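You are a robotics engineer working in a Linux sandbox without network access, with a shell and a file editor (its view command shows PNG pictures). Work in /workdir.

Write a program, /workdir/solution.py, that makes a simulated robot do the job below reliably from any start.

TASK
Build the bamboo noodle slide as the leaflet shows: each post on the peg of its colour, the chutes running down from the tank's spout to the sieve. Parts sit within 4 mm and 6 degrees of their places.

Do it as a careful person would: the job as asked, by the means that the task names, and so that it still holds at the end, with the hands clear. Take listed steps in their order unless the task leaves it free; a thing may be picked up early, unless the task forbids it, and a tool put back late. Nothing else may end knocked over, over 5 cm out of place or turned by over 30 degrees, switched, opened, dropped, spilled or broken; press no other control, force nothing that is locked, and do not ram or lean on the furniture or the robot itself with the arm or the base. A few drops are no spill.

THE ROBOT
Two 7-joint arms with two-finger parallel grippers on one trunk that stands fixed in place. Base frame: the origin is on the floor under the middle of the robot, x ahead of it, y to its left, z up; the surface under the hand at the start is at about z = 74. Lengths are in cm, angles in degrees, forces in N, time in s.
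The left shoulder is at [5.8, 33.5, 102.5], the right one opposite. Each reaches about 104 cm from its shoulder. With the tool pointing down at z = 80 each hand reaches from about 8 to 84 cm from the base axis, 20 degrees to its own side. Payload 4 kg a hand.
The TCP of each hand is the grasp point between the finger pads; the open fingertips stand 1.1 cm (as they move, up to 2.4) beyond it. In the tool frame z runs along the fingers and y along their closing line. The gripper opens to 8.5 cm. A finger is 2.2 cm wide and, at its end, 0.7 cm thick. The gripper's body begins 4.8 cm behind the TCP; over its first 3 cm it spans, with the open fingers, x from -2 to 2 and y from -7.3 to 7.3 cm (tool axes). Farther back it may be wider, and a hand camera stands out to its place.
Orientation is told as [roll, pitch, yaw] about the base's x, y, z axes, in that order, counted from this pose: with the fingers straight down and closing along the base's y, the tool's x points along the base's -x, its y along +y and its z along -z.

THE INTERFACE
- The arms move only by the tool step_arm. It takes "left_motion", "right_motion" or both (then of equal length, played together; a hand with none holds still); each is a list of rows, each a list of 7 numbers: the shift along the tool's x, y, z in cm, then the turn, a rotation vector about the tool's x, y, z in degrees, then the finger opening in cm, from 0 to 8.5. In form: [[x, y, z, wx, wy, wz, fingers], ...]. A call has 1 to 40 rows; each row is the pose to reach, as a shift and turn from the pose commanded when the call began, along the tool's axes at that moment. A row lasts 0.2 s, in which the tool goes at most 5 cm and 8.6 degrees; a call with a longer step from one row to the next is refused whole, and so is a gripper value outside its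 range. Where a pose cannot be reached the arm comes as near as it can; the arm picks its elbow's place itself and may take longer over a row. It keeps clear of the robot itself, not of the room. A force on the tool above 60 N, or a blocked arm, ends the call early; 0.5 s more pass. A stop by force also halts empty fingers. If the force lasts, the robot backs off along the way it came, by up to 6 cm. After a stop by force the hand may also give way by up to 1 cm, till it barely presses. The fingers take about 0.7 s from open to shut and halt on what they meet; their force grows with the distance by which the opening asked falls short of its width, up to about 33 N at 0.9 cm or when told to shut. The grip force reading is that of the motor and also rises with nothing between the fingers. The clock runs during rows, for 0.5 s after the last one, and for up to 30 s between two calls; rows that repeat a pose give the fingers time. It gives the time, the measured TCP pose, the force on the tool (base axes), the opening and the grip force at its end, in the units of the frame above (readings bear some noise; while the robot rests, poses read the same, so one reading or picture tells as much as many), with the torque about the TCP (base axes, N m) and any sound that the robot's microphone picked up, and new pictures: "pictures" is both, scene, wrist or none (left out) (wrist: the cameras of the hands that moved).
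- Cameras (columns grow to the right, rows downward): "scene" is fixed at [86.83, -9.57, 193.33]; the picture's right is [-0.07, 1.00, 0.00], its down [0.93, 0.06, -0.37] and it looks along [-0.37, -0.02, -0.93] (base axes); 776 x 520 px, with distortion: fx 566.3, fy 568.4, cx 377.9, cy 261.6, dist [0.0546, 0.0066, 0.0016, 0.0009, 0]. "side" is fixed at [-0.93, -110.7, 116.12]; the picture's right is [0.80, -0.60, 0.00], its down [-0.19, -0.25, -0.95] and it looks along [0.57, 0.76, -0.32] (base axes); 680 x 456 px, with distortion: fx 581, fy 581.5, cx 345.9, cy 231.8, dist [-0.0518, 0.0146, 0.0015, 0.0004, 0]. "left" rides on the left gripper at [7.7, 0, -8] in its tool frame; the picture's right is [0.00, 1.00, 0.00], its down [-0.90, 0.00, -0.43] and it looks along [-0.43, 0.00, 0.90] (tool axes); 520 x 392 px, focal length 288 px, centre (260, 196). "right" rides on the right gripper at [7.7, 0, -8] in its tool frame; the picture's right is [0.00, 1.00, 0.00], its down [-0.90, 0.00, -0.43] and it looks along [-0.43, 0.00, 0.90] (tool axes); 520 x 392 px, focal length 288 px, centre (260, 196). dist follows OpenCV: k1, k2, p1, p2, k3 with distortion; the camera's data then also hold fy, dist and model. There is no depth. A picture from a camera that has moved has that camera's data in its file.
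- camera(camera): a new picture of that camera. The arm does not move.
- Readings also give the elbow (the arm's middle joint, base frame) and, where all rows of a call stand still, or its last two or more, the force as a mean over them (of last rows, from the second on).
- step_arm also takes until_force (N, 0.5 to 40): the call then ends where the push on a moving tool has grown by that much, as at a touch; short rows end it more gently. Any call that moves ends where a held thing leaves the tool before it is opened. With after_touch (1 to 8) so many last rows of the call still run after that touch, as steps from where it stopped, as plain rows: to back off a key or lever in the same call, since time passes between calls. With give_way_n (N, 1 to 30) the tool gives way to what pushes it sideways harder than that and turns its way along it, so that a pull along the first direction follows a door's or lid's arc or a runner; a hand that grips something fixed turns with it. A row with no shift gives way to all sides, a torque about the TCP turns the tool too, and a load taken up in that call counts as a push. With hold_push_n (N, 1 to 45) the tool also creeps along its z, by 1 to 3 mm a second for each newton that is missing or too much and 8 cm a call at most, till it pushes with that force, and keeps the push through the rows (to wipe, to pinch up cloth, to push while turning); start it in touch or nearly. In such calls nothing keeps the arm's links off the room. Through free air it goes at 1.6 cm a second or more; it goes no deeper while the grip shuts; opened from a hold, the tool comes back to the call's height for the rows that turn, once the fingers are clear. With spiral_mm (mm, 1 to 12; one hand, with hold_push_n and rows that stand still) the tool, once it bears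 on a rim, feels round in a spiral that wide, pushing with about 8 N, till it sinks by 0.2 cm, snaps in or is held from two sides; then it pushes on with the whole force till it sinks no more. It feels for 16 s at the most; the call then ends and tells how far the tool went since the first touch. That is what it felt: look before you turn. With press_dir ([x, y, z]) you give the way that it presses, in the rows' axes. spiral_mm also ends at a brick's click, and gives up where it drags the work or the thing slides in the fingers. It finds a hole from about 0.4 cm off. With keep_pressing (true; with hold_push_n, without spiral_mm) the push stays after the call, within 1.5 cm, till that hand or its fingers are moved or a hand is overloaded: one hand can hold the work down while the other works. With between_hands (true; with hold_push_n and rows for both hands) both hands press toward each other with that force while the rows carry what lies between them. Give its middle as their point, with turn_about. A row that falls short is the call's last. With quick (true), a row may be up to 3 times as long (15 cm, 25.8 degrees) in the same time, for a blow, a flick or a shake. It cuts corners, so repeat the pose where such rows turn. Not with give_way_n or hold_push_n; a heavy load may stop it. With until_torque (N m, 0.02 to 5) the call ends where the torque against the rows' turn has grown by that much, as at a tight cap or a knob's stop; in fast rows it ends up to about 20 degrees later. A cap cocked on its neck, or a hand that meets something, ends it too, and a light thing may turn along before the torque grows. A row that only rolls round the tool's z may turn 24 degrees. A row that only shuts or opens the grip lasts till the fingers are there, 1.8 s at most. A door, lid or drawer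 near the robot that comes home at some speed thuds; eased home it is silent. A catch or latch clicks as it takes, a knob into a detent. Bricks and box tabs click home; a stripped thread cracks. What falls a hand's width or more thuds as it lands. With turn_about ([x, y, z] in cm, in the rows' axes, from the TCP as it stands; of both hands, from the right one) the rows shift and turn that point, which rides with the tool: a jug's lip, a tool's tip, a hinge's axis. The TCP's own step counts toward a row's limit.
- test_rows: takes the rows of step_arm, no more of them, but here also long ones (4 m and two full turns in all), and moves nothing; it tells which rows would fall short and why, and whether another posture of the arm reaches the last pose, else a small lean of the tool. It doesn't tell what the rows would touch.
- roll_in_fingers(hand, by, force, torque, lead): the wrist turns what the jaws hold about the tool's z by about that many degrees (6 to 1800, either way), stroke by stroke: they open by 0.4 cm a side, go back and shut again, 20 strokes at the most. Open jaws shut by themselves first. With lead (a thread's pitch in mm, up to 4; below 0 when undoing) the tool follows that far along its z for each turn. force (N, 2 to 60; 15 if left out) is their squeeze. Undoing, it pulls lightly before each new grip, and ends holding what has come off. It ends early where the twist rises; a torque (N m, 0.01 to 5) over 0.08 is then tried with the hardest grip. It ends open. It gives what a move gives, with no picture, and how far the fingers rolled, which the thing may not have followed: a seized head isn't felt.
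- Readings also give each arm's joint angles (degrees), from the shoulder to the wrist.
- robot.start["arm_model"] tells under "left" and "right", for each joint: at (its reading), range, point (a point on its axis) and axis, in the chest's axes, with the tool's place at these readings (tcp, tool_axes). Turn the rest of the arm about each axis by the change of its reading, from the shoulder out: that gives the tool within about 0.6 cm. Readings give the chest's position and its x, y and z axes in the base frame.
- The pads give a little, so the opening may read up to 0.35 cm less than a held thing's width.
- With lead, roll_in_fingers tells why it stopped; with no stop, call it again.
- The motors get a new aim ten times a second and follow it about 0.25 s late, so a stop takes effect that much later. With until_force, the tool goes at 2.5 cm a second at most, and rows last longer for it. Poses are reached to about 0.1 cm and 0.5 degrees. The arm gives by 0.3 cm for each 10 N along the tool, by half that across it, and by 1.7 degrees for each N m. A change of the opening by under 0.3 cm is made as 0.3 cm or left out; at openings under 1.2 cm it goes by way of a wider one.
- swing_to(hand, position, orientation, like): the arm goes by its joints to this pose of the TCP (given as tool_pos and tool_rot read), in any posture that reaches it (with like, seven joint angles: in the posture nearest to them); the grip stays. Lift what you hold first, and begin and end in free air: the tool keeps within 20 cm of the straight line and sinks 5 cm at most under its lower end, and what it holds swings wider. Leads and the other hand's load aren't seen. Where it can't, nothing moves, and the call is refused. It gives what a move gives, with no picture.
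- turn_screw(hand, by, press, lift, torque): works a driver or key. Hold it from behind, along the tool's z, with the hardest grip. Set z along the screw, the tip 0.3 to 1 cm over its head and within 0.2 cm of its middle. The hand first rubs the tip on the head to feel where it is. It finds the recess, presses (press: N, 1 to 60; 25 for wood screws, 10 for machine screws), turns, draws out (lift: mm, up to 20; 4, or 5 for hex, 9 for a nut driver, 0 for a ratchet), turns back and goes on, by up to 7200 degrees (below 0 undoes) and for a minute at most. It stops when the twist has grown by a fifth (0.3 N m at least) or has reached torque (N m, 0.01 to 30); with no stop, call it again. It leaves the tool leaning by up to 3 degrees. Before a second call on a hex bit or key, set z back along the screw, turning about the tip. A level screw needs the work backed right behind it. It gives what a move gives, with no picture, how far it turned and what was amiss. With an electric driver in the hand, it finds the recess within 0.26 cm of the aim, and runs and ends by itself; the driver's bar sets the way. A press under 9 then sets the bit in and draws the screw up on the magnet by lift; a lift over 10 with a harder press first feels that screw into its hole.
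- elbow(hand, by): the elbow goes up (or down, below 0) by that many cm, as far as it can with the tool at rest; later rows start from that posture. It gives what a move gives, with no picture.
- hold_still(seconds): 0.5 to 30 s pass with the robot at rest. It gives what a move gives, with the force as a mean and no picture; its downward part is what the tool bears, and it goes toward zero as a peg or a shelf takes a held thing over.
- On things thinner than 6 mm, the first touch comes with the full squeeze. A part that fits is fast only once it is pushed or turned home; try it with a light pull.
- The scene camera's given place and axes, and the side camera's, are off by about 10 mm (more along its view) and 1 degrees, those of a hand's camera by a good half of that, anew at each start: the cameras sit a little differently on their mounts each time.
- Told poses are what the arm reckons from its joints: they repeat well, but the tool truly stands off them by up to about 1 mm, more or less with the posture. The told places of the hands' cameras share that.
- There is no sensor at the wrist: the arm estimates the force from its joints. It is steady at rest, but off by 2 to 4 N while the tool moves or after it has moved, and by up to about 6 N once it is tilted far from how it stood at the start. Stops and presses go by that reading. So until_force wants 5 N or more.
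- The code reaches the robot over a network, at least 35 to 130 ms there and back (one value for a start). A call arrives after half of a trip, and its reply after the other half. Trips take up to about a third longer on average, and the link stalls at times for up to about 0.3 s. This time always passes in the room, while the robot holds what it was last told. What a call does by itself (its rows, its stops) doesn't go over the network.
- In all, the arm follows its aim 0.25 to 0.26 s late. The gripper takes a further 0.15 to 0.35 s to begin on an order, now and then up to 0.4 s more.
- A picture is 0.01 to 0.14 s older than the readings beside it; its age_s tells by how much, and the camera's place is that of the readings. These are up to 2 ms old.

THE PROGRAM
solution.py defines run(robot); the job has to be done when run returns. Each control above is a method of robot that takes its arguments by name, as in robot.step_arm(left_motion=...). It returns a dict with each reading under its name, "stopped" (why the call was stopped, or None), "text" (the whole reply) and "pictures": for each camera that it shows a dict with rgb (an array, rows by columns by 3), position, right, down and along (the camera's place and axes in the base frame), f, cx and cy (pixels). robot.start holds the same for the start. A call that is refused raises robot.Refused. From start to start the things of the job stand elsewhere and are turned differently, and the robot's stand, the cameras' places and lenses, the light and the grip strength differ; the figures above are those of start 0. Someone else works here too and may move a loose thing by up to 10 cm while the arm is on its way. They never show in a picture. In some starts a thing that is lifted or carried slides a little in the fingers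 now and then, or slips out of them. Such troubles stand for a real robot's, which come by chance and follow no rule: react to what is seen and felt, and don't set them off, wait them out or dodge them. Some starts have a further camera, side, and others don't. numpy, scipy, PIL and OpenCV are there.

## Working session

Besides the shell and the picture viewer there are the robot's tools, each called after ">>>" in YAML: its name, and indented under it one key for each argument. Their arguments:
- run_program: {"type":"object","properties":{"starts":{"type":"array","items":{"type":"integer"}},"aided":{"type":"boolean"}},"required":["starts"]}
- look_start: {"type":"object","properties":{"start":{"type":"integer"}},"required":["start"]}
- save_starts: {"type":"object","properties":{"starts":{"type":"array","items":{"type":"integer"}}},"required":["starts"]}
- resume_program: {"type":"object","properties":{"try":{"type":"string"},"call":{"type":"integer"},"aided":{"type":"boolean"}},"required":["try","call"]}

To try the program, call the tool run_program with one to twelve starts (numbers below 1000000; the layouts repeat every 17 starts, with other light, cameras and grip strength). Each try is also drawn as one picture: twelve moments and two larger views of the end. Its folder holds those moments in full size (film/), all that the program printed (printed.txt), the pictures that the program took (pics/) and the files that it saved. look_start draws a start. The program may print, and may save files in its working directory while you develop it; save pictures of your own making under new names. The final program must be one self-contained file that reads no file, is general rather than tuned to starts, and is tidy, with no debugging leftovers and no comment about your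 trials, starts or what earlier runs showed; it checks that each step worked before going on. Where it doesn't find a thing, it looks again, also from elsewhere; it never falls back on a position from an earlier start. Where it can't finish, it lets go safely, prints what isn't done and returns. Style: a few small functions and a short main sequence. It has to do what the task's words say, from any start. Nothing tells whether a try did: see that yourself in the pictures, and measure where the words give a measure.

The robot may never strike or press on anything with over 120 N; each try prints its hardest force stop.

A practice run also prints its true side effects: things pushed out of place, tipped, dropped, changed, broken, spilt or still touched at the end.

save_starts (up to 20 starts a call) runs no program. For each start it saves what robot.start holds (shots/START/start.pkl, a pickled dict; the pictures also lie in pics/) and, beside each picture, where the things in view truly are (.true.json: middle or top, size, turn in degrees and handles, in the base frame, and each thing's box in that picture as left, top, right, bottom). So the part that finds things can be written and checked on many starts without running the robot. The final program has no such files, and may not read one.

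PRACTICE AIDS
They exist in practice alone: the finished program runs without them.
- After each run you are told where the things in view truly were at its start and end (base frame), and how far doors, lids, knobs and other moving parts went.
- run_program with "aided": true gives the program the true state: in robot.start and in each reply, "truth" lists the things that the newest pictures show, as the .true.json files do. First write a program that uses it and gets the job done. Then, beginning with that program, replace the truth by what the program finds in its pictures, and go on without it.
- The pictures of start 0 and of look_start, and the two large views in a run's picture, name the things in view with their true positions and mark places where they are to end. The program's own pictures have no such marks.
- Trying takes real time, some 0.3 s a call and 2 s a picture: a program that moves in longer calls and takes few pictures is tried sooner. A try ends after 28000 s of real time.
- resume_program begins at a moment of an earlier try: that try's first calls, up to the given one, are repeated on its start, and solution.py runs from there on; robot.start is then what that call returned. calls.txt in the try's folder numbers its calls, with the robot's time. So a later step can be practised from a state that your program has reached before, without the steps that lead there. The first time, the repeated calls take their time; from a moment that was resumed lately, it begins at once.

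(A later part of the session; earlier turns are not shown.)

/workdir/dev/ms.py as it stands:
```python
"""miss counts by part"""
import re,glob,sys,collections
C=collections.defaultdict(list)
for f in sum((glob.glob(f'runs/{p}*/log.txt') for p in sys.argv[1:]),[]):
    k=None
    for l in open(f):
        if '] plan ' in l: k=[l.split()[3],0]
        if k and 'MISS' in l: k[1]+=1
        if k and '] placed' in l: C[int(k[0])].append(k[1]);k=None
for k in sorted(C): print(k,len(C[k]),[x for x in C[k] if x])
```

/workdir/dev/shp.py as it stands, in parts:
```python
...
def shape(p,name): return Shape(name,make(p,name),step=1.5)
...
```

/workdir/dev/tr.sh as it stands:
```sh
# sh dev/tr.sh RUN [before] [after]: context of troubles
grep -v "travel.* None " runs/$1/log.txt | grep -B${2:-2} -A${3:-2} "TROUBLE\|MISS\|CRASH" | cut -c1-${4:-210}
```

>>> run_program:
  starts: [57,58,59,60,61,62,63,64,65,66,67,68]

```text
start 57: the program ran to its end; ended at 799 s after 305 calls; force stops 0; side effects: none; picture: runs/038_start57/film.png
truly, at the start (base frame, cm): noodle slide base middle [46.6, -23.3, 75.7], turned -90.0 degrees; red-banded bamboo post middle [47.5, -2.7, 77.3], turned 106.0 degrees; red-banded bamboo post middle [33.0, 22.4, 75.2], turned -3.0 degrees; yellow-banded bamboo post middle [51.0, 4.2, 79.2], turned -90.0 degrees; yellow-banded bamboo post middle [74.9, 17.2, 78.4], turned -128.0 degrees; blue-banded bamboo post middle [51.0, 10.4, 81.1], turned -90.0 degrees; blue-banded bamboo post middle [57.8, 10.4, 81.1], turned -90.0 degrees; white-banded bamboo post middle [51.0, 16.6, 82.8], turned -90.0 degrees; white-banded bamboo post middle [57.8, 16.6, 82.8], turned -90.0 degrees; bamboo chute middle [46.9, -55.0, 77.2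], turned 92.0 degrees; bamboo chute middle [53.7, -54.8, 77.2], turned 92.0 degrees; bamboo chute middle [60.5, -54.6, 77.2], turned -88.0 degrees; bamboo water tank middle [39.5, 21.9, 78.5], turned -3.0 degrees; cane spout middle [63.5, 23.6, 74.6], turned 13.0 degrees; tank lid middle [55.0, 25.7, 75.3], turned 148.0 degrees; striped dipping cup middle [40.7, 2.6, 77.1], turned 171.0 degrees
truly, at the end (base frame, cm): noodle slide base middle [46.6, -23.3, 75.7], turned -90.0 degrees; red-banded bamboo post middle [37.5, -32.4, 78.1], turned 119.0 degrees; red-banded bamboo post middle [37.5, -21.4, 78.1], turned 151.0 degrees; yellow-banded bamboo post middle [52.9, -33.8, 80.0], turned -90.0 degrees; yellow-banded bamboo post middle [42.0, -33.8, 80.0], turned 171.0 degrees; blue-banded bamboo post middle [54.8, -18.3, 81.9], turned -90.0 degrees; blue-banded bamboo post middle [54.8, -29.3, 81.9], turned 75.0 degrees; white-banded bamboo post middle [52.2, -11.2, 83.6], turned -90.0 degrees; white-banded bamboo post middle [57.4, -11.2, 83.6], turned -90.0 degrees; bamboo chute middle [37.5, -26.9, 82.0], turned 90.0 degrees; bamboo chute middle [54.9, -23.8, 89.6], turned -90.0 degrees; bamboo chute middle [47.5, -33.8, 85.8], turned 180.0 degrees; bamboo water tank middle [54.9, -12.0, 94.6], turned -89.0 degrees; cane spout middle [54.9, -16.8, 93.9], turned -89.0 degrees; tank lid middle [54.9, -11.2, 99.2], turned 89.0 degrees; striped dipping cup middle [47.1, -19.6, 77.9], turned 169.0 degrees
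The slide is built.

start 58: the program ran to its end; ended at 834 s after 320 calls; force stops 0; side effects: none; picture: runs/038_start58/film.png
truly, at the start (base frame, cm): noodle slide base middle [43.0, -8.8, 75.7], turned -91.0 degrees; red-banded bamboo post middle [46.0, 13.0, 77.3], turned -90.0 degrees; red-banded bamboo post middle [35.5, 39.2, 76.5], turned -126.0 degrees; yellow-banded bamboo post middle [46.0, 19.2, 79.2], turned -90.0 degrees; yellow-banded bamboo post middle [61.1, 32.3, 78.4], turned 105.0 degrees; blue-banded bamboo post middle [46.0, 25.4, 81.1], turned -90.0 degrees; blue-banded bamboo post middle [52.8, 25.4, 81.1], turned -90.0 degrees; white-banded bamboo post middle [46.0, 31.6, 82.8], turned -90.0 degrees; white-banded bamboo post middle [52.8, 31.6, 82.8], turned -90.0 degrees; bamboo chute middle [41.1, -40.9, 77.2], turned 90.0 degrees; bamboo chute middle [47.9, -40.8, 77.2], turned 90.0 degrees; bamboo chute middle [54.7, -40.8, 77.2], turned -90.0 degrees; bamboo water tank middle [44.1, 40.7, 78.0], turned 2.0 degrees; cane spout middle [37.1, 31.6, 75.4], turned 150.0 degrees; tank lid middle [30.2, 21.7, 76.1], turned -90.0 degrees; striped dipping cup middle [38.2, 21.7, 77.1], turned -90.0 degrees
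truly, at the end (base frame, cm): noodle slide base middle [43.0, -8.8, 75.7], turned -91.0 degrees; red-banded bamboo post middle [34.0, -6.7, 78.1], turned -91.0 degrees; red-banded bamboo post middle [33.6, -17.7, 78.1], turned -142.0 degrees; yellow-banded bamboo post middle [49.1, -19.5, 80.0], turned -91.0 degrees; yellow-banded bamboo post middle [38.2, -19.2, 80.0], turned 104.0 degrees; blue-banded bamboo post middle [51.4, -4.1, 81.9], turned -91.0 degrees; blue-banded bamboo post middle [51.1, -15.1, 81.9], turned 134.0 degrees; white-banded bamboo post middle [48.9, 3.2, 83.6], turned -91.0 degrees; white-banded bamboo post middle [54.1, 3.1, 83.6], turned -91.0 degrees; bamboo chute middle [51.2, -9.5, 89.6], turned -92.0 degrees; bamboo chute middle [43.6, -19.4, 85.8], turned 178.0 degrees; bamboo chute middle [33.8, -12.2, 82.0], turned 88.0 degrees; bamboo water tank middle [51.5, 2.3, 94.6], turned -91.0 degrees; cane spout middle [51.5, -2.4, 93.9], turned 90.0 degrees; tank lid middle [51.5, 3.0, 99.2], turned -91.0 degrees; striped dipping cup middle [42.6, -12.9, 77.9], turned -47.0 degrees
Trying again: things have moved.
The slide is built.

start 59: the program ran to its end; ended at 734 s after 290 calls; force stops 0; side effects: none; picture: runs/038_start59/film.png
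truly, at the start (base frame, cm): noodle slide base middle [47.4, -24.4, 75.7], turned -88.0 degrees; red-banded bamboo post middle [42.7, -2.1, 77.3], turned -3.0 degrees; red-banded bamboo post middle [77.6, 22.2, 76.5], turned 128.0 degrees; yellow-banded bamboo post middle [51.0, 4.2, 79.2], turned -90.0 degrees; yellow-banded bamboo post middle [37.2, -2.7, 79.2], turned -15.0 degrees; blue-banded bamboo post middle [51.0, 10.4, 81.1], turned -90.0 degrees; blue-banded bamboo post middle [57.8, 10.4, 81.1], turned -90.0 degrees; white-banded bamboo post middle [51.0, 16.6, 82.8], turned -90.0 degrees; white-banded bamboo post middle [57.8, 16.6, 82.8], turned -90.0 degrees; bamboo chute middle [46.5, -55.7, 77.2], turned 84.0 degrees; bamboo chute middle [53.2, -56.4, 77.2], turned 84.0 degrees; bamboo chute middle [60.1, -64.2, 77.2], turned 89.0 degrees; bamboo water tank middle [42.4, 14.3, 78.8], turned -90.0 degrees; cane spout middle [56.5, 0.8, 75.4], turned -21.0 degrees; tank lid middle [30.3, -1.4, 76.0], turned -83.0 degrees; striped dipping cup middle [43.2, 6.7, 77.1], turned -90.0 degrees
truly, at the end (base frame, cm): noodle slide base middle [47.4, -24.4, 75.7], turned -88.0 degrees; red-banded bamboo post middle [38.3, -22.7, 78.1], turned -91.0 degrees; red-banded bamboo post middle [38.5, -33.7, 78.1], turned 86.0 degrees; yellow-banded bamboo post middle [54.1, -34.7, 80.0], turned -88.0 degrees; yellow-banded bamboo post middle [43.1, -35.0, 80.0], turned -14.0 degrees; blue-banded bamboo post middle [55.5, -19.1, 81.9], turned -88.0 degrees; blue-banded bamboo post middle [55.8, -30.1, 81.9], turned 137.0 degrees; white-banded bamboo post middle [52.7, -12.0, 83.6], turned -88.0 degrees; white-banded bamboo post middle [57.9, -11.9, 83.6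], turned -88.0 degrees; bamboo chute middle [48.6, -34.8, 85.8], turned -179.0 degrees; bamboo chute middle [55.6, -24.6, 89.6], turned -89.0 degrees; bamboo chute middle [38.4, -28.3, 82.0], turned 91.0 degrees; bamboo water tank middle [55.3, -12.7, 94.6], turned -88.0 degrees; cane spout middle [55.4, -17.5, 93.9], turned 91.0 degrees; tank lid middle [55.3, -12.0, 99.2], turned -171.0 degrees; striped dipping cup middle [47.1, -28.4, 77.9], turned 136.0 degrees
The slide is built.

start 60: the program ran to its end; ended at 774 s after 294 calls; force stops 0; side effects: none; picture: runs/038_start60/film.png
truly, at the start (base frame, cm): noodle slide base middle [47.0, -24.0, 75.7], turned -90.0 degrees; red-banded bamboo post middle [50.9, -2.4, 77.3], turned -90.0 degrees; red-banded bamboo post middle [56.0, 2.6, 77.3], turned -59.0 degrees; yellow-banded bamboo post middle [50.9, 3.8, 79.2], turned -90.0 degrees; yellow-banded bamboo post middle [63.5, -17.2, 78.4], turned 164.0 degrees; blue-banded bamboo post middle [50.9, 10.0, 81.1], turned -90.0 degrees; blue-banded bamboo post middle [57.7, 10.0, 81.1], turned -90.0 degrees; white-banded bamboo post middle [50.8, 16.2, 82.8], turned -90.0 degrees; white-banded bamboo post middle [57.6, 16.2, 82.8], turned -90.0 degrees; bamboo chute middle [46.0, -56.2, 77.2], turned 99.0 degrees; bamboo chute middle [52.7, -55.1, 77.2], turned 99.0 degrees; bamboo chute middle [59.4, -54.1, 77.2], turned -81.0 degrees; bamboo water tank middle [42.3, 13.9, 78.8], turned -90.0 degrees; cane spout middle [30.2, -17.7, 74.6], turned -125.0 degrees; tank lid middle [33.3, -2.0, 76.1], turned -38.0 degrees; striped dipping cup middle [43.5, -1.5, 77.1], turned -106.0 degrees
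truly, at the end (base frame, cm): noodle slide base middle [47.0, -24.0, 75.7], turned -90.0 degrees; red-banded bamboo post middle [37.9, -33.1, 78.1], turned -44.0 degrees; red-banded bamboo post middle [37.9, -22.1, 78.1], turned -104.0 degrees; yellow-banded bamboo post middle [42.4, -34.5, 80.0], turned -135.0 degrees; yellow-banded bamboo post middle [53.4, -34.5, 80.0], turned 164.0 degrees; blue-banded bamboo post middle [55.2, -19.0, 81.9], turned -90.0 degrees; blue-banded bamboo post middle [55.2, -30.0, 81.9], turned 75.0 degrees; white-banded bamboo post middle [52.6, -11.8, 83.6], turned -89.0 degrees; white-banded bamboo post middle [57.8, -11.8, 83.6], turned -89.0 degrees; bamboo chute middle [37.9, -27.7, 82.0], turned 90.0 degrees; bamboo chute middle [55.3, -24.5, 89.6], turned -90.0 degrees; bamboo chute middle [47.9, -34.5, 85.8], turned 180.0 degrees; bamboo water tank middle [55.2, -12.6, 94.6], turned -90.0 degrees; cane spout middle [55.2, -17.6, 93.9], turned -91.0 degrees; tank lid middle [55.2, -11.8, 99.2], turned -38.0 degrees; striped dipping cup middle [47.6, -20.2, 77.9], turned -105.0 degrees
Trying again: things have moved.
The slide is built.

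start 61: the program ran to its end; ended at 702 s after 275 calls; force stops 0; side effects: none; picture: runs/038_start61/film.png
truly, at the start (base frame, cm): noodle slide base middle [43.9, -25.4, 75.7], turned 2.0 degrees; red-banded bamboo post middle [44.1, -2.9, 77.3], turned -65.0 degrees; red-banded bamboo post middle [54.8, 0.1, 77.3], turned -53.0 degrees; yellow-banded bamboo post middle [46.0, 4.2, 79.2], turned -90.0 degrees; yellow-banded bamboo post middle [50.6, -0.6, 79.2], turned -173.0 degrees; blue-banded bamboo post middle [46.0, 10.4, 81.1], turned -90.0 degrees; blue-banded bamboo post middle [52.8, 10.4, 81.1], turned -90.0 degrees; white-banded bamboo post middle [46.0, 16.6, 82.8], turned -90.0 degrees; white-banded bamboo post middle [52.8, 16.6, 82.8], turned -90.0 degrees; bamboo chute middle [39.5, -54.1, 77.2], turned 89.0 degrees; bamboo chute middle [46.3, -54.2, 77.2], turned 89.0 degrees; bamboo chute middle [55.6, -57.5, 76.9], turned -113.0 degrees; bamboo water tank middle [60.1, 27.7, 78.0], turned 36.0 degrees; cane spout middle [32.2, 15.4, 75.4], turned -118.0 degrees; tank lid middle [56.6, -6.6, 75.8], turned -170.0 degrees; striped dipping cup middle [39.2, 8.6, 77.1], turned 99.0 degrees
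truly, at the end (base frame, cm): noodle slide base middle [43.9, -25.4, 75.7], turned 2.0 degrees; red-banded bamboo post middle [53.3, -34.2, 78.1], turned -50.0 degrees; red-banded bamboo post middle [42.3, -34.5, 78.1], turned -68.0 degrees; yellow-banded bamboo post middle [54.6, -29.7, 80.0], turned -88.0 degrees; yellow-banded bamboo post middle [54.3, -18.7, 80.0], turned -171.0 degrees; blue-banded bamboo post middle [38.7, -17.4, 81.9], turned -88.0 degrees; blue-banded bamboo post middle [49.7, -17.1, 81.9], turned -133.0 degrees; white-banded bamboo post middle [31.4, -15.0, 83.6], turned -88.0 degrees; white-banded bamboo post middle [31.6, -20.2, 83.6], turned -149.0 degrees; bamboo chute middle [44.2, -17.3, 89.6], turned 2.0 degrees; bamboo chute middle [54.4, -24.2, 85.8], turned -89.0 degrees; bamboo chute middle [47.8, -34.4, 82.0], turned -178.0 degrees; bamboo water tank middle [32.3, -17.6, 94.6], turned 2.0 degrees; cane spout middle [37.1, -17.4, 93.9], turned -178.0 degrees; tank lid middle [31.6, -17.5, 99.2], turned -169.0 degrees; striped dipping cup middle [47.9, -25.6, 77.9], turned 86.0 degrees
The slide is built.

start 62: the program ran to its end; ended at 707 s after 286 calls; force stops 0; side effects: none; picture: runs/038_start62/film.png
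truly, at the start (base frame, cm): noodle slide base middle [47.0, -24.0, 75.7], turned -90.0 degrees; red-banded bamboo post middle [48.0, -3.0, 77.3], turned -125.0 degrees; red-banded bamboo post middle [73.4, 2.2, 76.5], turned -145.0 degrees; yellow-banded bamboo post middle [51.0, 4.2, 79.2], turned -90.0 degrees; yellow-banded bamboo post middle [29.7, -19.8, 78.4], turned 52.0 degrees; blue-banded bamboo post middle [51.0, 10.4, 81.1], turned -90.0 degrees; blue-banded bamboo post middle [57.8, 10.4, 81.1], turned -90.0 degrees; white-banded bamboo post middle [51.0, 16.6, 82.8], turned -90.0 degrees; white-banded bamboo post middle [57.8, 16.6, 82.8], turned -90.0 degrees; bamboo chute middle [46.5, -53.7, 77.2], turned 92.0 degrees; bamboo chute middle [53.3, -53.5, 77.2], turned 92.0 degrees; bamboo chute middle [60.1, -53.3, 77.2], turned -88.0 degrees; bamboo water tank middle [56.9, 28.1, 78.0], turned -80.0 degrees; cane spout middle [64.8, 17.1, 74.6], turned -3.0 degrees; tank lid middle [29.7, 5.9, 75.8], turned 2.0 degrees; striped dipping cup middle [44.9, 9.6, 77.1], turned 8.0 degrees
truly, at the end (base frame, cm): noodle slide base middle [47.0, -24.0, 75.7], turned -90.0 degrees; red-banded bamboo post middle [37.9, -33.1, 78.1], turned -109.0 degrees; red-banded bamboo post middle [37.9, -22.1, 78.1], turned -175.0 degrees; yellow-banded bamboo post middle [53.4, -34.4, 80.0], turned -90.0 degrees; yellow-banded bamboo post middle [42.4, -34.5, 80.0], turned 36.0 degrees; blue-banded bamboo post middle [55.2, -19.0, 81.9], turned -89.0 degrees; blue-banded bamboo post middle [55.2, -29.9, 81.9], turned 75.0 degrees; white-banded bamboo post middle [52.6, -11.8, 83.6], turned -89.0 degrees; white-banded bamboo post middle [57.8, -11.7, 83.6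], turned -89.0 degrees; bamboo chute middle [37.9, -27.6, 82.0], turned 90.0 degrees; bamboo chute middle [55.3, -24.4, 89.6], turned -90.0 degrees; bamboo chute middle [47.9, -34.5, 85.8], turned 180.0 degrees; bamboo water tank middle [55.3, -12.5, 94.6], turned -89.0 degrees; cane spout middle [55.3, -17.3, 93.9], turned -89.0 degrees; tank lid middle [55.3, -11.8, 99.2], turned -70.0 degrees; striped dipping cup middle [46.6, -28.0, 77.9], turned -51.0 degrees
The slide is built.

start 63: the program ran to its end; ended at 792 s after 312 calls; force stops 0; side effects: none; picture: runs/038_start63/film.png
truly, at the start (base frame, cm): noodle slide base middle [46.2, -21.8, 75.7], turned 6.0 degrees; red-banded bamboo post middle [51.0, -2.0, 77.3], turned -90.0 degrees; red-banded bamboo post middle [47.1, 15.7, 77.3], turned 99.0 degrees; yellow-banded bamboo post middle [51.0, 4.2, 79.2], turned -90.0 degrees; yellow-banded bamboo post middle [58.3, 26.4, 78.4], turned -41.0 degrees; blue-banded bamboo post middle [51.0, 10.4, 81.1], turned -90.0 degrees; blue-banded bamboo post middle [57.8, 10.4, 81.1], turned -90.0 degrees; white-banded bamboo post middle [51.0, 16.6, 82.8], turned -90.0 degrees; white-banded bamboo post middle [57.8, 16.6, 82.8], turned -90.0 degrees; bamboo chute middle [44.9, -56.2, 77.2], turned 108.0 degrees; bamboo chute middle [51.3, -54.1, 77.2], turned 108.0 degrees; bamboo chute middle [57.8, -51.9, 77.2], turned -72.0 degrees; bamboo water tank middle [71.4, 25.5, 78.0], turned 127.0 degrees; cane spout middle [33.6, 23.0, 74.6], turned 134.0 degrees; tank lid middle [35.2, 6.7, 76.1], turned -90.0 degrees; striped dipping cup middle [43.2, 6.7, 77.1], turned -90.0 degrees
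truly, at the end (base frame, cm): noodle slide base middle [46.2, -21.8, 75.7], turned 6.0 degrees; red-banded bamboo post middle [56.2, -29.9, 78.1], turned -83.0 degrees; red-banded bamboo post middle [45.3, -31.1, 78.1], turned -106.0 degrees; yellow-banded bamboo post middle [56.0, -14.3, 80.0], turned -83.0 degrees; yellow-banded bamboo post middle [57.1, -25.3, 80.0], turned -50.0 degrees; blue-banded bamboo post middle [40.4, -14.2, 81.9], turned -84.0 degrees; blue-banded bamboo post middle [51.3, -13.0, 81.9], turned -129.0 degrees; white-banded bamboo post middle [33.5, -17.6, 83.6], turned -137.0 degrees; white-banded bamboo post middle [32.9, -12.4, 83.6], turned -84.0 degrees; bamboo chute middle [50.7, -30.5, 82.0], turned -174.0 degrees; bamboo chute middle [45.8, -13.6, 89.6], turned 6.0 degrees; bamboo chute middle [56.6, -19.8, 85.8], turned -84.0 degrees; bamboo water tank middle [34.0, -14.9, 94.6], turned 5.0 degrees; cane spout middle [38.7, -14.5, 93.9], turned 4.0 degrees; tank lid middle [33.3, -15.0, 99.2], turned -84.0 degrees; striped dipping cup middle [50.2, -21.8, 77.9], turned -85.0 degrees
Trying again: the left hand was stopped on its way.
The slide is built.

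start 64: the program ran to its end; ended at 698 s after 281 calls; force stops 0; side effects: none; picture: runs/038_start64/film.png
truly, at the start (base frame, cm): noodle slide base middle [52.0, -14.0, 75.7], turned -90.0 degrees; red-banded bamboo post middle [46.5, 7.8, 77.3], turned 83.0 degrees; red-banded bamboo post middle [82.4, 20.7, 76.5], turned 164.0 degrees; yellow-banded bamboo post middle [56.0, 14.2, 79.2], turned -90.0 degrees; yellow-banded bamboo post middle [47.8, 24.1, 79.2], turned -128.0 degrees; blue-banded bamboo post middle [56.0, 20.4, 81.1], turned -90.0 degrees; blue-banded bamboo post middle [62.8, 20.4, 81.1], turned -90.0 degrees; white-banded bamboo post middle [56.0, 26.6, 82.8], turned -90.0 degrees; white-banded bamboo post middle [62.8, 26.6, 82.8], turned -90.0 degrees; bamboo chute middle [53.0, -44.8, 77.2], turned 93.0 degrees; bamboo chute middle [60.5, -53.3, 77.2], turned -87.0 degrees; bamboo chute middle [66.5, -44.1, 77.2], turned -87.0 degrees; bamboo water tank middle [48.3, 33.3, 78.0], turned 93.0 degrees; cane spout middle [56.8, 33.8, 74.6], turned 31.0 degrees; tank lid middle [37.5, 32.1, 75.7], turned -5.0 degrees; striped dipping cup middle [48.2, 16.7, 77.1], turned -90.0 degrees
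truly, at the end (base frame, cm): noodle slide base middle [52.0, -14.0, 75.7], turned -90.0 degrees; red-banded bamboo post middle [42.9, -23.1, 78.1], turned 83.0 degrees; red-banded bamboo post middle [42.9, -12.1, 78.1], turned 74.0 degrees; yellow-banded bamboo post middle [58.4, -24.5, 80.0], turned -90.0 degrees; yellow-banded bamboo post middle [47.4, -24.5, 80.0], turned 156.0 degrees; blue-banded bamboo post middle [60.2, -20.0, 81.9], turned 135.0 degrees; blue-banded bamboo post middle [60.2, -9.0, 81.9], turned -105.0 degrees; white-banded bamboo post middle [57.6, -1.8, 83.6], turned -89.0 degrees; white-banded bamboo post middle [62.8, -1.8, 83.6], turned -74.0 degrees; bamboo chute middle [42.9, -17.6, 82.0], turned 90.0 degrees; bamboo chute middle [60.3, -14.5, 89.6], turned -90.0 degrees; bamboo chute middle [52.9, -24.5, 85.8], turned 180.0 degrees; bamboo water tank middle [60.2, -2.6, 94.6], turned -90.0 degrees; cane spout middle [60.2, -7.3, 93.9], turned -90.0 degrees; tank lid middle [60.2, -1.8, 99.2], turned -171.0 degrees; striped dipping cup middle [51.7, -18.0, 77.9], turned -60.0 degrees
The slide is built.

start 65: the program ran to its end; ended at 716 s after 288 calls; force stops 0; side effects: none; picture: runs/038_start65/film.png
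truly, at the start (base frame, cm): noodle slide base middle [52.1, -28.3, 75.7], turned -90.0 degrees; red-banded bamboo post middle [56.0, -7.0, 77.3], turned -90.0 degrees; red-banded bamboo post middle [40.5, 18.8, 76.5], turned 89.0 degrees; yellow-banded bamboo post middle [56.0, -0.8, 79.2], turned -90.0 degrees; yellow-banded bamboo post middle [73.4, 15.2, 78.4], turned 116.0 degrees; blue-banded bamboo post middle [56.0, 5.4, 81.1], turned -90.0 degrees; blue-banded bamboo post middle [62.8, 5.4, 81.1], turned -90.0 degrees; white-banded bamboo post middle [56.0, 11.6, 82.8], turned -90.0 degrees; white-banded bamboo post middle [62.8, 11.6, 82.8], turned -90.0 degrees; bamboo chute middle [52.1, -60.1, 77.2], turned 87.0 degrees; bamboo chute middle [58.9, -60.5, 77.2], turned 87.0 degrees; bamboo chute middle [72.6, -67.2, 76.9], turned -16.0 degrees; bamboo water tank middle [52.1, 23.2, 78.0], turned -83.0 degrees; cane spout middle [32.2, 11.6, 74.6], turned 114.0 degrees; tank lid middle [62.7, 19.8, 75.3], turned 147.0 degrees; striped dipping cup middle [48.2, 1.7, 77.1], turned -90.0 degrees
truly, at the end (base frame, cm): noodle slide base middle [52.1, -28.3, 75.7], turned -90.0 degrees; red-banded bamboo post middle [42.9, -26.4, 78.1], turned -89.0 degrees; red-banded bamboo post middle [43.0, -37.4, 78.1], turned 88.0 degrees; yellow-banded bamboo post middle [58.5, -38.7, 80.0], turned -90.0 degrees; yellow-banded bamboo post middle [47.5, -38.8, 80.0], turned 117.0 degrees; blue-banded bamboo post middle [60.2, -23.2, 81.9], turned -89.0 degrees; blue-banded bamboo post middle [60.3, -34.2, 81.9], turned 135.0 degrees; white-banded bamboo post middle [57.6, -16.1, 83.6], turned -105.0 degrees; white-banded bamboo post middle [62.8, -16.1,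 83.6], turned -90.0 degrees; bamboo chute middle [60.3, -28.7, 89.6], turned -90.0 degrees; bamboo chute middle [53.0, -38.8, 85.8], turned -180.0 degrees; bamboo chute middle [43.0, -31.9, 82.0], turned 91.0 degrees; bamboo water tank middle [60.3, -16.9, 94.6], turned -89.0 degrees; cane spout middle [60.3, -21.6, 93.9], turned -88.0 degrees; tank lid middle [60.2, -16.1, 99.2], turned 116.0 degrees; striped dipping cup middle [51.7, -32.3, 77.9], turned -46.0 degrees
Trying again: things have moved.
The slide is built.

start 66: the program ran to its end; ended at 697 s after 275 calls; force stops 0; side effects: none; picture: runs/038_start66/film.png
truly, at the start (base frame, cm): noodle slide base middle [52.4, -29.0, 75.7], turned -91.0 degrees; red-banded bamboo post middle [56.0, -7.0, 77.3], turned -90.0 degrees; red-banded bamboo post middle [65.9, 19.2, 76.5], turned -83.0 degrees; yellow-banded bamboo post middle [56.0, -0.8, 79.2], turned -90.0 degrees; yellow-banded bamboo post middle [39.2, 12.9, 79.2], turned -33.0 degrees; blue-banded bamboo post middle [56.0, 5.4, 81.1], turned -90.0 degrees; blue-banded bamboo post middle [62.8, 5.4, 81.1], turned -90.0 degrees; white-banded bamboo post middle [56.0, 11.6, 82.8], turned -90.0 degrees; white-banded bamboo post middle [62.8, 11.6, 82.8], turned -90.0 degrees; bamboo chute middle [49.6, -59.6, 77.2], turned 90.0 degrees; bamboo chute middle [40.6, -79.1, 76.4], turned -170.0 degrees; bamboo chute middle [62.0, -54.7, 77.2], turned 137.0 degrees; bamboo water tank middle [47.4, 9.3, 78.8], turned -90.0 degrees; cane spout middle [69.7, 10.5, 74.6], turned -68.0 degrees; tank lid middle [51.5, 20.2, 75.3], turned -111.0 degrees; striped dipping cup middle [48.0, -6.8, 77.1], turned -141.0 degrees
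truly, at the end (base frame, cm): noodle slide base middle [52.4, -29.0, 75.7], turned -91.0 degrees; red-banded bamboo post middle [43.2, -38.0, 78.1], turned -90.0 degrees; yellow-banded bamboo post middle [58.7, -39.5, 80.0], turned -91.0 degrees; yellow-banded bamboo post middle [47.7, -39.4, 80.0], turned -34.0 degrees; blue-banded bamboo post middle [60.7, -24.0, 81.9], turned -91.0 degrees; blue-banded bamboo post middle [60.5, -35.0, 81.9], turned 90.0 degrees; white-banded bamboo post middle [58.1, -16.9, 83.6], turned -105.0 degrees; white-banded bamboo post middle [63.3, -16.9, 83.6], turned -90.0 degrees; bamboo chute middle [60.6, -29.5, 89.6], turned -91.0 degrees; bamboo chute middle [43.3, -32.5, 82.0], turned 89.0 degrees; bamboo chute middle [53.3, -39.4, 85.8], turned 180.0 degrees; bamboo water tank middle [60.8, -17.7, 94.6], turned -90.0 degrees; cane spout middle [60.8, -22.4, 93.9], turned -90.0 degrees; tank lid middle [60.8, -16.9, 99.2], turned -111.0 degrees; striped dipping cup middle [53.1, -25.2, 77.9], turned -142.0 degrees; striped dipping cup middle [52.0, -32.9, 77.9], turned 50.0 degrees
The slide is built.

start 67: the program ran to its end; ended at 691 s after 286 calls; force stops 0; side effects: none; picture: runs/038_start67/film.png
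truly, at the start (base frame, cm): noodle slide base middle [47.7, -25.0, 75.7], turned -89.0 degrees; red-banded bamboo post middle [51.0, -2.0, 77.3], turned -90.0 degrees; red-banded bamboo post middle [73.9, 9.4, 76.5], turned 60.0 degrees; yellow-banded bamboo post middle [51.0, 4.2, 79.2], turned -90.0 degrees; yellow-banded bamboo post middle [58.1, 6.0, 79.2], turned 22.0 degrees; blue-banded bamboo post middle [51.0, 10.4, 81.1], turned -90.0 degrees; blue-banded bamboo post middle [57.8, 10.4, 81.1], turned -90.0 degrees; white-banded bamboo post middle [51.0, 16.6, 82.8], turned -90.0 degrees; white-banded bamboo post middle [57.8, 16.6, 82.8], turned -90.0 degrees; bamboo chute middle [47.1, -55.4, 77.2], turned 94.0 degrees; bamboo chute middle [54.1, -60.8, 77.2], turned -89.0 degrees; bamboo chute middle [60.7, -54.5, 77.2], turned -86.0 degrees; bamboo water tank middle [31.7, 23.3, 78.4], turned 10.0 degrees; cane spout middle [33.6, 10.1, 75.4], turned -178.0 degrees; tank lid middle [44.7, 27.9, 75.3], turned 166.0 degrees; striped dipping cup middle [43.2, 6.7, 77.1], turned -90.0 degrees
truly, at the end (base frame, cm): noodle slide base middle [47.7, -25.0, 75.7], turned -89.0 degrees; red-banded bamboo post middle [38.6, -23.2, 78.1], turned -90.0 degrees; red-banded bamboo post middle [38.7, -34.2, 78.1], turned 15.0 degrees; yellow-banded bamboo post middle [54.3, -35.4, 80.0], turned -89.0 degrees; yellow-banded bamboo post middle [43.3, -35.5, 80.0], turned 39.0 degrees; blue-banded bamboo post middle [55.9, -19.9, 81.9], turned -89.0 degrees; blue-banded bamboo post middle [56.0, -30.9, 81.9], turned 136.0 degrees; white-banded bamboo post middle [53.1, -12.7, 83.6], turned -104.0 degrees; white-banded bamboo post middle [58.4, -12.7, 83.6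], turned -89.0 degrees; bamboo chute middle [38.6, -28.8, 82.0], turned 91.0 degrees; bamboo chute middle [48.8, -35.5, 85.8], turned -179.0 degrees; bamboo chute middle [55.9, -25.4, 89.6], turned -89.0 degrees; bamboo water tank middle [55.7, -13.5, 94.6], turned -90.0 degrees; cane spout middle [55.7, -18.4, 93.9], turned -90.0 degrees; tank lid middle [55.8, -12.7, 99.2], turned 166.0 degrees; striped dipping cup middle [47.4, -29.0, 77.9], turned -44.0 degrees
The slide is built.

start 68: the program ran to its end; ended at 817 s after 321 calls; force stops 0; side effects: none; picture: runs/038_start68/film.png
truly, at the start (base frame, cm): noodle slide base middle [48.6, -19.3, 75.7], turned -91.0 degrees; red-banded bamboo post middle [51.0, 3.0, 77.3], turned -90.0 degrees; red-banded bamboo post middle [37.2, 14.3, 77.3], turned -138.0 degrees; yellow-banded bamboo post middle [51.0, 9.2, 79.2], turned -90.0 degrees; yellow-banded bamboo post middle [61.6, 36.2, 78.4], turned -4.0 degrees; blue-banded bamboo post middle [51.0, 15.4, 81.1], turned -90.0 degrees; blue-banded bamboo post middle [57.8, 15.4, 81.1], turned -90.0 degrees; white-banded bamboo post middle [51.0, 21.6, 82.8], turned -90.0 degrees; white-banded bamboo post middle [57.8, 21.6, 82.8], turned -90.0 degrees; bamboo chute middle [44.6, -49.6, 77.2], turned 90.0 degrees; bamboo chute middle [51.4, -49.6, 77.2], turned 90.0 degrees; bamboo chute middle [73.7, -59.7, 76.4], turned -121.0 degrees; bamboo water tank middle [35.6, 24.9, 78.5], turned -142.0 degrees; cane spout middle [54.3, 5.4, 75.4], turned -91.0 degrees; tank lid middle [49.2, 30.4, 75.3], turned -135.0 degrees; striped dipping cup middle [43.2, 11.7, 77.1], turned -90.0 degrees
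truly, at the end (base frame, cm): noodle slide base middle [48.6, -19.3, 75.7], turned -91.0 degrees; red-banded bamboo post middle [39.5, -17.2, 78.1], turned -76.0 degrees; red-banded bamboo post middle [39.3, -28.2, 78.1], turned 160.0 degrees; yellow-banded bamboo post middle [54.7, -29.9, 80.0], turned -92.0 degrees; yellow-banded bamboo post middle [43.8, -29.7, 80.0], turned -50.0 degrees; blue-banded bamboo post middle [56.9, -14.5, 81.9], turned -91.0 degrees; blue-banded bamboo post middle [56.7, -25.5, 81.9], turned 134.0 degrees; white-banded bamboo post middle [59.6, -7.3, 83.6], turned -91.0 degrees; white-banded bamboo post middle [54.4, -7.2, 83.6], turned -91.0 degrees; bamboo chute middle [49.3, -29.8, 85.8], turned 179.0 degrees; bamboo chute middle [39.5, -22.7, 82.0], turned 89.0 degrees; bamboo chute middle [56.8, -19.9, 89.6], turned -91.0 degrees; bamboo water tank middle [57.0, -8.1, 94.6], turned -92.0 degrees; cane spout middle [56.8, -12.8, 93.9], turned 89.0 degrees; tank lid middle [57.0, -7.3, 99.2], turned 134.0 degrees; striped dipping cup middle [49.3, -15.5, 77.9], turned -91.0 degrees
Trying again: the tub does not sit in its place.
Trying again: things have moved.
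The slide is built.
```

```bash
cd /workdir; cat > dev/ends.py <<'EOF'
import sys,glob,cv2,numpy as np
fs=sorted(glob.glob(f'runs/{sys.argv[1]}*/film'),key=lambda f:int(f.split('start')[1].split('/')[0]))
ims=[]
for f in fs:
    im=cv2.imread(sorted(glob.glob(f+'/*.png'))[-1]); h,w=im.shape[:2]
    im=im[int(h*.15):int(h*.8),int(w*.28):int(w*.78)]; im=cv2.resize(im,(400,348),interpolation=cv2.INTER_CUBIC)
    cv2.putText(im,f.split('/')[1],(4,16),0,.55,(0,255,255),2); ims.append(im)
while len(ims)%4: ims.append(ims[0]*0)
cv2.imwrite('v/ends.png',np.vstack([np.hstack(ims[i:i+4]) for i in range(0,len(ims),4)]))
EOF
python dev/ends.py 038; sh dev/tr.sh 038_start63 6 8 200; sh dev/tr.sh 038_start68 8 6 200 | head -40; python dev/ms.py 038
```

```text
[147 391s] grasp None 4.15 4.16 38.9 [-0.03 -0.03 -0.14 -0.13 -0.25 -0.05]
[150 398s] load #35 0.66 [-0.12 -0.   -0.05  1.76 -0.02 -0.16] 4.15 chute [ 46.62 -23.78  85.52] yaw -174.9 tilt 1.9 
[150 398s] site #36 0.38 [-0.05  0.14 -0.   -0.    0.   -0.1 ] base [ 46.14 -21.87  75.7 ] yaw 6.1 tilt 0.0 
[150 398s] support #37 0.37 [-0.02  0.15 -0.   -0.   -0.    0.  ] red post [ 56.1  -29.94  78.1 ] yaw 6.1 tilt 0.0 
[150 398s] support #38 0.38 [-0.   -0.03 -0.   -0.    0.    0.  ] red post [ 45.2  -31.11  78.1 ] yaw 6.1 tilt 0.0 
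[152 406s] touch True 0.95 [ 0.4 -0.7  0.1] [ 0.07 -0.    0.95 -0.32 -0.21  0.29]
[152 406s] MISS (0, 0)
[155 410s] load #39 0.65 [ 0.03  0.03 -0.01  0.59  0.18 -0.04] 4.15 chute [ 46.63 -23.55  85.48] yaw -174.0 tilt 0.9 
[155 410s] site #40 0.41 [ 0.02 -0.01 -0.   -0.    0.    0.01] base [ 46.16 -21.89  75.7 ] yaw 6.1 tilt 0.0 
[155 410s] support #41 0.36 [ 0.    0.01 -0.   -0.   -0.    0.  ] red post [ 56.12 -29.93  78.1 ] yaw 6.1 tilt 0.0 
[155 410s] support #42 0.39 [-0.01 -0.   -0.   -0.    0.    0.  ] red post [ 45.21 -31.12  78.1 ] yaw 6.1 tilt 0.0 
[157 419s] touch True 0.0 [0.3 0.3 1.6] [ 0.04 -0.13  0.   -0.06  0.14  0.37]
[158 419s] load #43 0.66 [-0.01 -0.01  0.    0.37 -0.02 -0.  ] 4.15 chute [ 50.69 -30.65  82.07] yaw -173.4 tilt 0.4 
[158 419s] legs [ 0.01 -0.07 -0.01  0.02 -0.14  0.02]
[161 423s] placed #44 8 0.71 [-0.03  0.05 -0.    0.   -0.    0.2 ] [-0.03  0.05 -0.  ] chute [ 50.64 -30.48  82.07] yaw -173.6 tilt 0.0 
--
[237 592s] placed #74 14 0.81 [ 0.02  0.03 -0.    0.   -0.   -0.17] [ 0.02  0.03 -0.  ] chute [ 45.8  -13.62  89.67] yaw 6.2 tilt 0.0 
[237 592s] STEP 15
[237 592s] plan 15 left 0.0 tank [71.58 25.28 78.  ] yaw 126.8 tilt 0.0 [ 72.07  24.62  80.96   0.     0.   141.84] [ 33.16 -15.    97.56  -0.     0.    20.24] False
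[240 604s] measure #75 0.72 [-0.1   0.03  0.    0.   -0.    0.03] tank [71.48 25.31 78.  ] yaw 126.9 tilt 0.0 
[242 609s] grasp None 5.8 5.78 39.0 [ 0.07  0.01 -0.1   0.28  0.03  0.34]
[244 614s] travel left [ 35.61 -15.   101.06] stopped in row 5 (left hand): the held thing left the tool; the commanded pose is now the measured one [-33.19 -32.15  16.02  -0.24   0.33 -99.13] [ 22.2 
[244 614s] TROUBLE 15 the left hand was stopped on its way
[250 629s] search 0.44 tank [71.6  13.52 77.5 ] yaw -163.1 tilt 89.9 
[250 629s] plan 15 left 0.7 tank [71.6  13.52 77.67] yaw -163.1 tilt 89.9 [ 71.95  12.16  78.01   8.07  -9.24 107.73] [ 68.    12.84  79.4  -85.     0.    90.  ] True
[252 647s] measure #76 0.67 [-0.07  0.02  0.02  0.18 -0.03  0.12] tank [71.53 13.54 77.68] yaw -162.1 tilt 90.1 
[254 652s] grasp None 5.65 5.78 37.1 [ 0.09 -0.01 -0.06 -0.28  0.34  0.05]
[257 658s] load #77 0.64 [-0.02  0.09  0.18 -0.11  0.    0.16] 5.65 tank [67.95 12.36 80.42] yaw 89.7 tilt 0.2 
[259 662s] down [-0.   -0.01  0.05  0.03  0.09  0.26]
[262 666s] plan 15 left 0.0 tank [68.   12.48 78.  ] yaw 89.8 tilt 0.0 [ 68.    11.67  80.96   0.    -0.   104.77] [ 33.16 -15.    97.56  -0.     0.    20.24] False
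[264 670s] measure #78 0.75 [-0.02 -0.07 -0.   -0.    0.   -0.89] tank [67.99 12.41 78.  ] yaw 88.9 tilt 0.0 
[38 94s] plan 0 right 0.2 tub [ 36.45 -43.63  76.85] yaw -179.8 tilt 0.0 [ 37.67 -48.11  78.95   4.54   1.23 195.18] [ 45.87 -10.04  79.75   0.09   4.7  268.9 ] False
[40 129s] measure #1 0.63 [-0.03  0.01 -0.    0.   -0.    0.  ] tub [ 36.42 -43.62  76.85] yaw -179.8 tilt 0.0 
[42 134s] grasp None 0.56 0.93 24.2 [ 0.01 -0.01 -0.01 -0.01  0.41  0.18]
[45 141s] load #2 0.54 [0.02 0.09 0.02 1.4  0.18 0.08] 0.56 tub [41.12 -9.98 80.36] yaw 179.0 tilt 1.2 
[45 141s] site #3 0.39 [-0.01 -0.1   0.   -0.   -0.   -0.  ] base [ 48.62 -19.42  75.71] yaw -91.1 tilt 0.0 
[47 146s] touch True -0.04 [-0.4 -0.7  1. ] [ 0.   -0.03 -0.04  0.63 -0.03 -0.01]
[50 148s] placed #4 0 0.58 [-0.06  0.43  0.14  0.2   0.53 -0.02] [-0.06  0.43  0.14] tub [41.18 -9.62 77.79] yaw -91.1 tilt 0.6 
[56 162s] placed #5 0 0.59 [-0.05  0.45  0.12  0.5   0.37 -0.01] [-0.05  0.45  0.12] tub [41.19 -9.61 77.77] yaw -91.1 tilt 0.6 
[56 162s] TROUBLE 0 the tub does not sit in its place
[56 162s] plan 0 left 3.1 tub [41.19 -9.61 77.77] yaw -91.1 tilt 0.6 [ 41.57  -5.01  79.86  -3.81  15.47 178.35] [ 68.92  21.47  78.11 -13.87   7.37 224.38] True
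[59 177s] measure #6 0.49 [-0.08  0.03 -0.12 -0.5  -0.37  0.  ] tub [41.1  -9.57 77.65] yaw -91.1 tilt 0.0 
[61 182s] grasp None 0.96 0.93 25.7 [ 0.14  0.03  0.12  0.82  0.31 -0.16]
[65 192s] load #7 0.47 [-0.11 -0.01 -0.11 -0.27  1.51  0.39] 0.96 tub [71.9  18.02 78.7 ] yaw -45.4 tilt 1.6 
[67 196s] down [ 0.08 -0.01  0.14  0.06 -0.13  0.04]
[70 199s] plan 0 left 0.0 tub [71.92 18.03 76.05] yaw -45.0 tilt 0.0 [ 71.92  22.67  78.15  -4.7   -0.   180.  ] [ 45.86 -10.14  79.75   0.09   4.7   88.9 ] False
--
[102 271s] site #18 0.36 [ 0.   -0.01  0.    0.    0.   -0.08] base [ 48.62 -19.37  75.71] yaw -91.2 tilt 0.0 
[104 276s] touch True 0.11 [-0.7  0.7  1.4] [0.03 0.01 0.11 0.08 0.02 0.16]
[107 279s] placed #19 2 0.45 [-0.02 -0.07  0.   -0.    0.   -0.  ] [-0.02 -0.07  0.  ] cup [ 48.15 -23.41  77.88] yaw -91.2 tilt 0.0 
[107 279s] STEP 3
[107 279s] plan 3 right 4.6 sieve [ 34.04 -57.35  76.36] yaw -179.9 tilt 0.0 [ 37.07 -60.38  79.88  -0.    -0.    45.07] [ 40.19  -5.84  82.46  -0.    -0.   193.83] False
[109 289s] measure #20 0.77 [-0.01  0.12  0.    0.   -0.    0.  ] sieve [ 34.03 -57.24  76.37] yaw -179.9 tilt 0.0 
[109 289s] gone 0.08 chute [ 44.66 -49.58  77.27] yaw 89.9 tilt 0.0
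[109 289s] gone #21 chute [ 44.66 -49.58  77.27] yaw 89.9 tilt 0.0 
[109 289s] TROUBLE 3 things have moved
[115 302s] search 0.48 chute [ 42.07 -55.26  77.29] yaw 86.1 tilt 0.2 
[115 302s] plan 3 right 5.8 sieve [ 34.03 -57.24  76.37] yaw -179.9 tilt 0.0 [ 34.03 -61.52  79.88   0.    -0.   180.07] [ 44.96  -7.94  82.46  -0.    -0.   298.83] False
[117 315s] measure #22 0.68 [ 0.06 -0.07 -0.   -0.   -0.    0.  ] sieve [ 34.09 -57.31  76.37] yaw -179.9 tilt 0.0 
[119 320s] grasp None 1.04 1.05 26.2 [-0.08  0.   -0.03  0.   -0.2  -0.13]
[122 328s] load #23 0.7 [-0.06  0.01 -0.12  0.67 -0.11 -0.17] 1.04 sieve [41.28 -3.47 84.  ] yaw 179.0 tilt 0.9 
[122 328s] site #24 0.35 [-0.   -0.06  0.   -0.    0.    0.08] base [ 48.63 -19.42  75.71] yaw -91.1 tilt 0.0 
0 13 []
1 12 []
2 12 []
3 12 []
4 12 []
5 12 [1]
6 12 []
7 12 [1]
8 12 [1, 3]
9 12 []
10 12 []
11 12 [1]
12 12 []
13 12 []
14 12 []
15 12 []
16 12 []
17 12 []
```

View /workdir/v/ends.png

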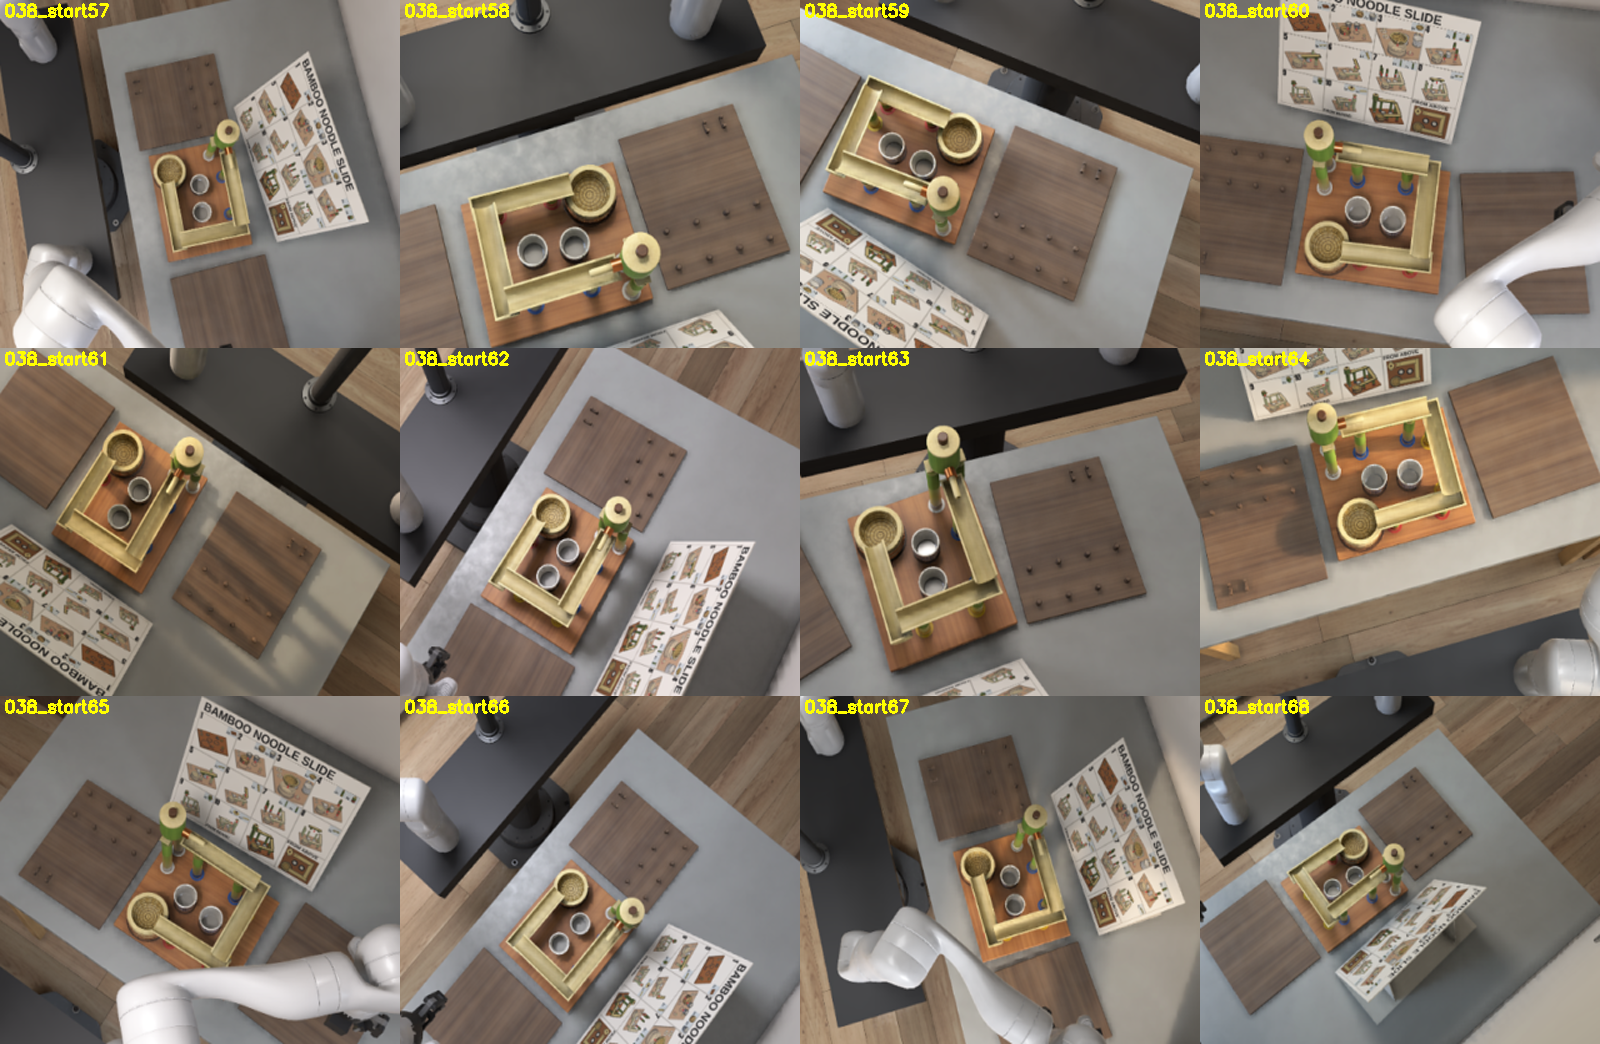

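```bash
cd /workdir; for r in runs/030_* runs/038_*; do echo -n "$r "; awk '/STEP 0/{f=1} /STEP 1/{f=0} f' $r/log.txt | grep -E "grasp|placed" | sed -E 's/^\[[0-9]+ [0-9]+s\] //; s/tub \[.*//; s/grasp None ([0-9.]+) 0.93 ([0-9.]+) .*/g \1 \2/; s/placed #[0-9]+ 0 ([0-9.]+) \[[^]]*\]/p \1/' | tr '\n' '|' | cut -c1-200; echo; done
```

```text
runs/030_start45 g 0.87 42.6|p 0.55 [-0.04  0.05  0.05] |

runs/030_start46 g 0.84 23.9|p 0.5 [0.05 0.05 0.  ] |

runs/030_start47 g 0.88 34.7|p 0.54 [-0.09  0.08  0.06] |

runs/030_start48 g 0.84 26.6|p 0.4 [-0.02  0.08  0.  ] |

runs/030_start49 g 0.88 29.0|p 0.54 [-0.02  0.09  0.  ] |

runs/030_start50 g 0.87 20.6|p 0.5 [0.03 0.05 0.  ] |

runs/030_start51 g 0.55 26.9|p 0.48 [0.   0.44 0.1 ] |p 0.44 [0.01 0.46 0.  ] |g 0.88 28.1|p 0.56 [-0.02 -0.01  0.1 ] |

runs/030_start52 g 0.57 41.5|p 0.47 [0.01 0.36 0.  ] |

runs/030_start53 g 0.72 25.8|p 0.46 [-0.01 -0.04  0.  ] |

runs/030_start54 g 0.55 20.5|p 0.48 [-0.12  0.36  0.  ] |

runs/030_start55 g 0.71 45.2|p 0.47 [-0.03 -0.11  0.  ] |

runs/030_start56 g 0.59 40.6|p 0.57 [-0.04 -0.08  0.06] |

runs/038_start57 g 0.78 35.1|p 0.59 [-0.01  0.04  0.09] |

runs/038_start58 g 0.89 30.4|p 0.49 [-0.06 -0.01  0.12] |

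runs/038_start59 g 0.61 37.5|p 0.5 [-0.    0.01  0.09] |

runs/038_start60 g 0.82 26.2|p 0.52 [-0.1   0.08  0.  ] |

runs/038_start61 g 0.69 44.6|p 0.48 [-0.02  0.05  0.  ] |

runs/038_start62 g 0.84 28.9|p 0.47 [-0.05  0.03  0.  ] |

runs/038_start63 g 0.8 38.6|p 0.64 [0.05 0.13 0.  ] |

runs/038_start64 g 0.88 42.1|p 0.53 [-0.05  0.1   0.08] |

runs/038_start65 g 0.82 36.5|p 0.53 [0.   0.03 0.  ] |

runs/038_start66 g 0.89 27.7|p 0.48 [-0.01 -0.02  0.  ] |

runs/038_start67 g 0.88 28.9|p 0.45 [-0.02  0.01  0.  ] |

runs/038_start68 g 0.56 24.2|p 0.58 [-0.06  0.43  0.14] |p 0.59 [-0.05  0.45  0.12] |g 0.96 25.7|g 0.64 25.3|p 0.5 [-0.07 -0.03  0.05] |
```

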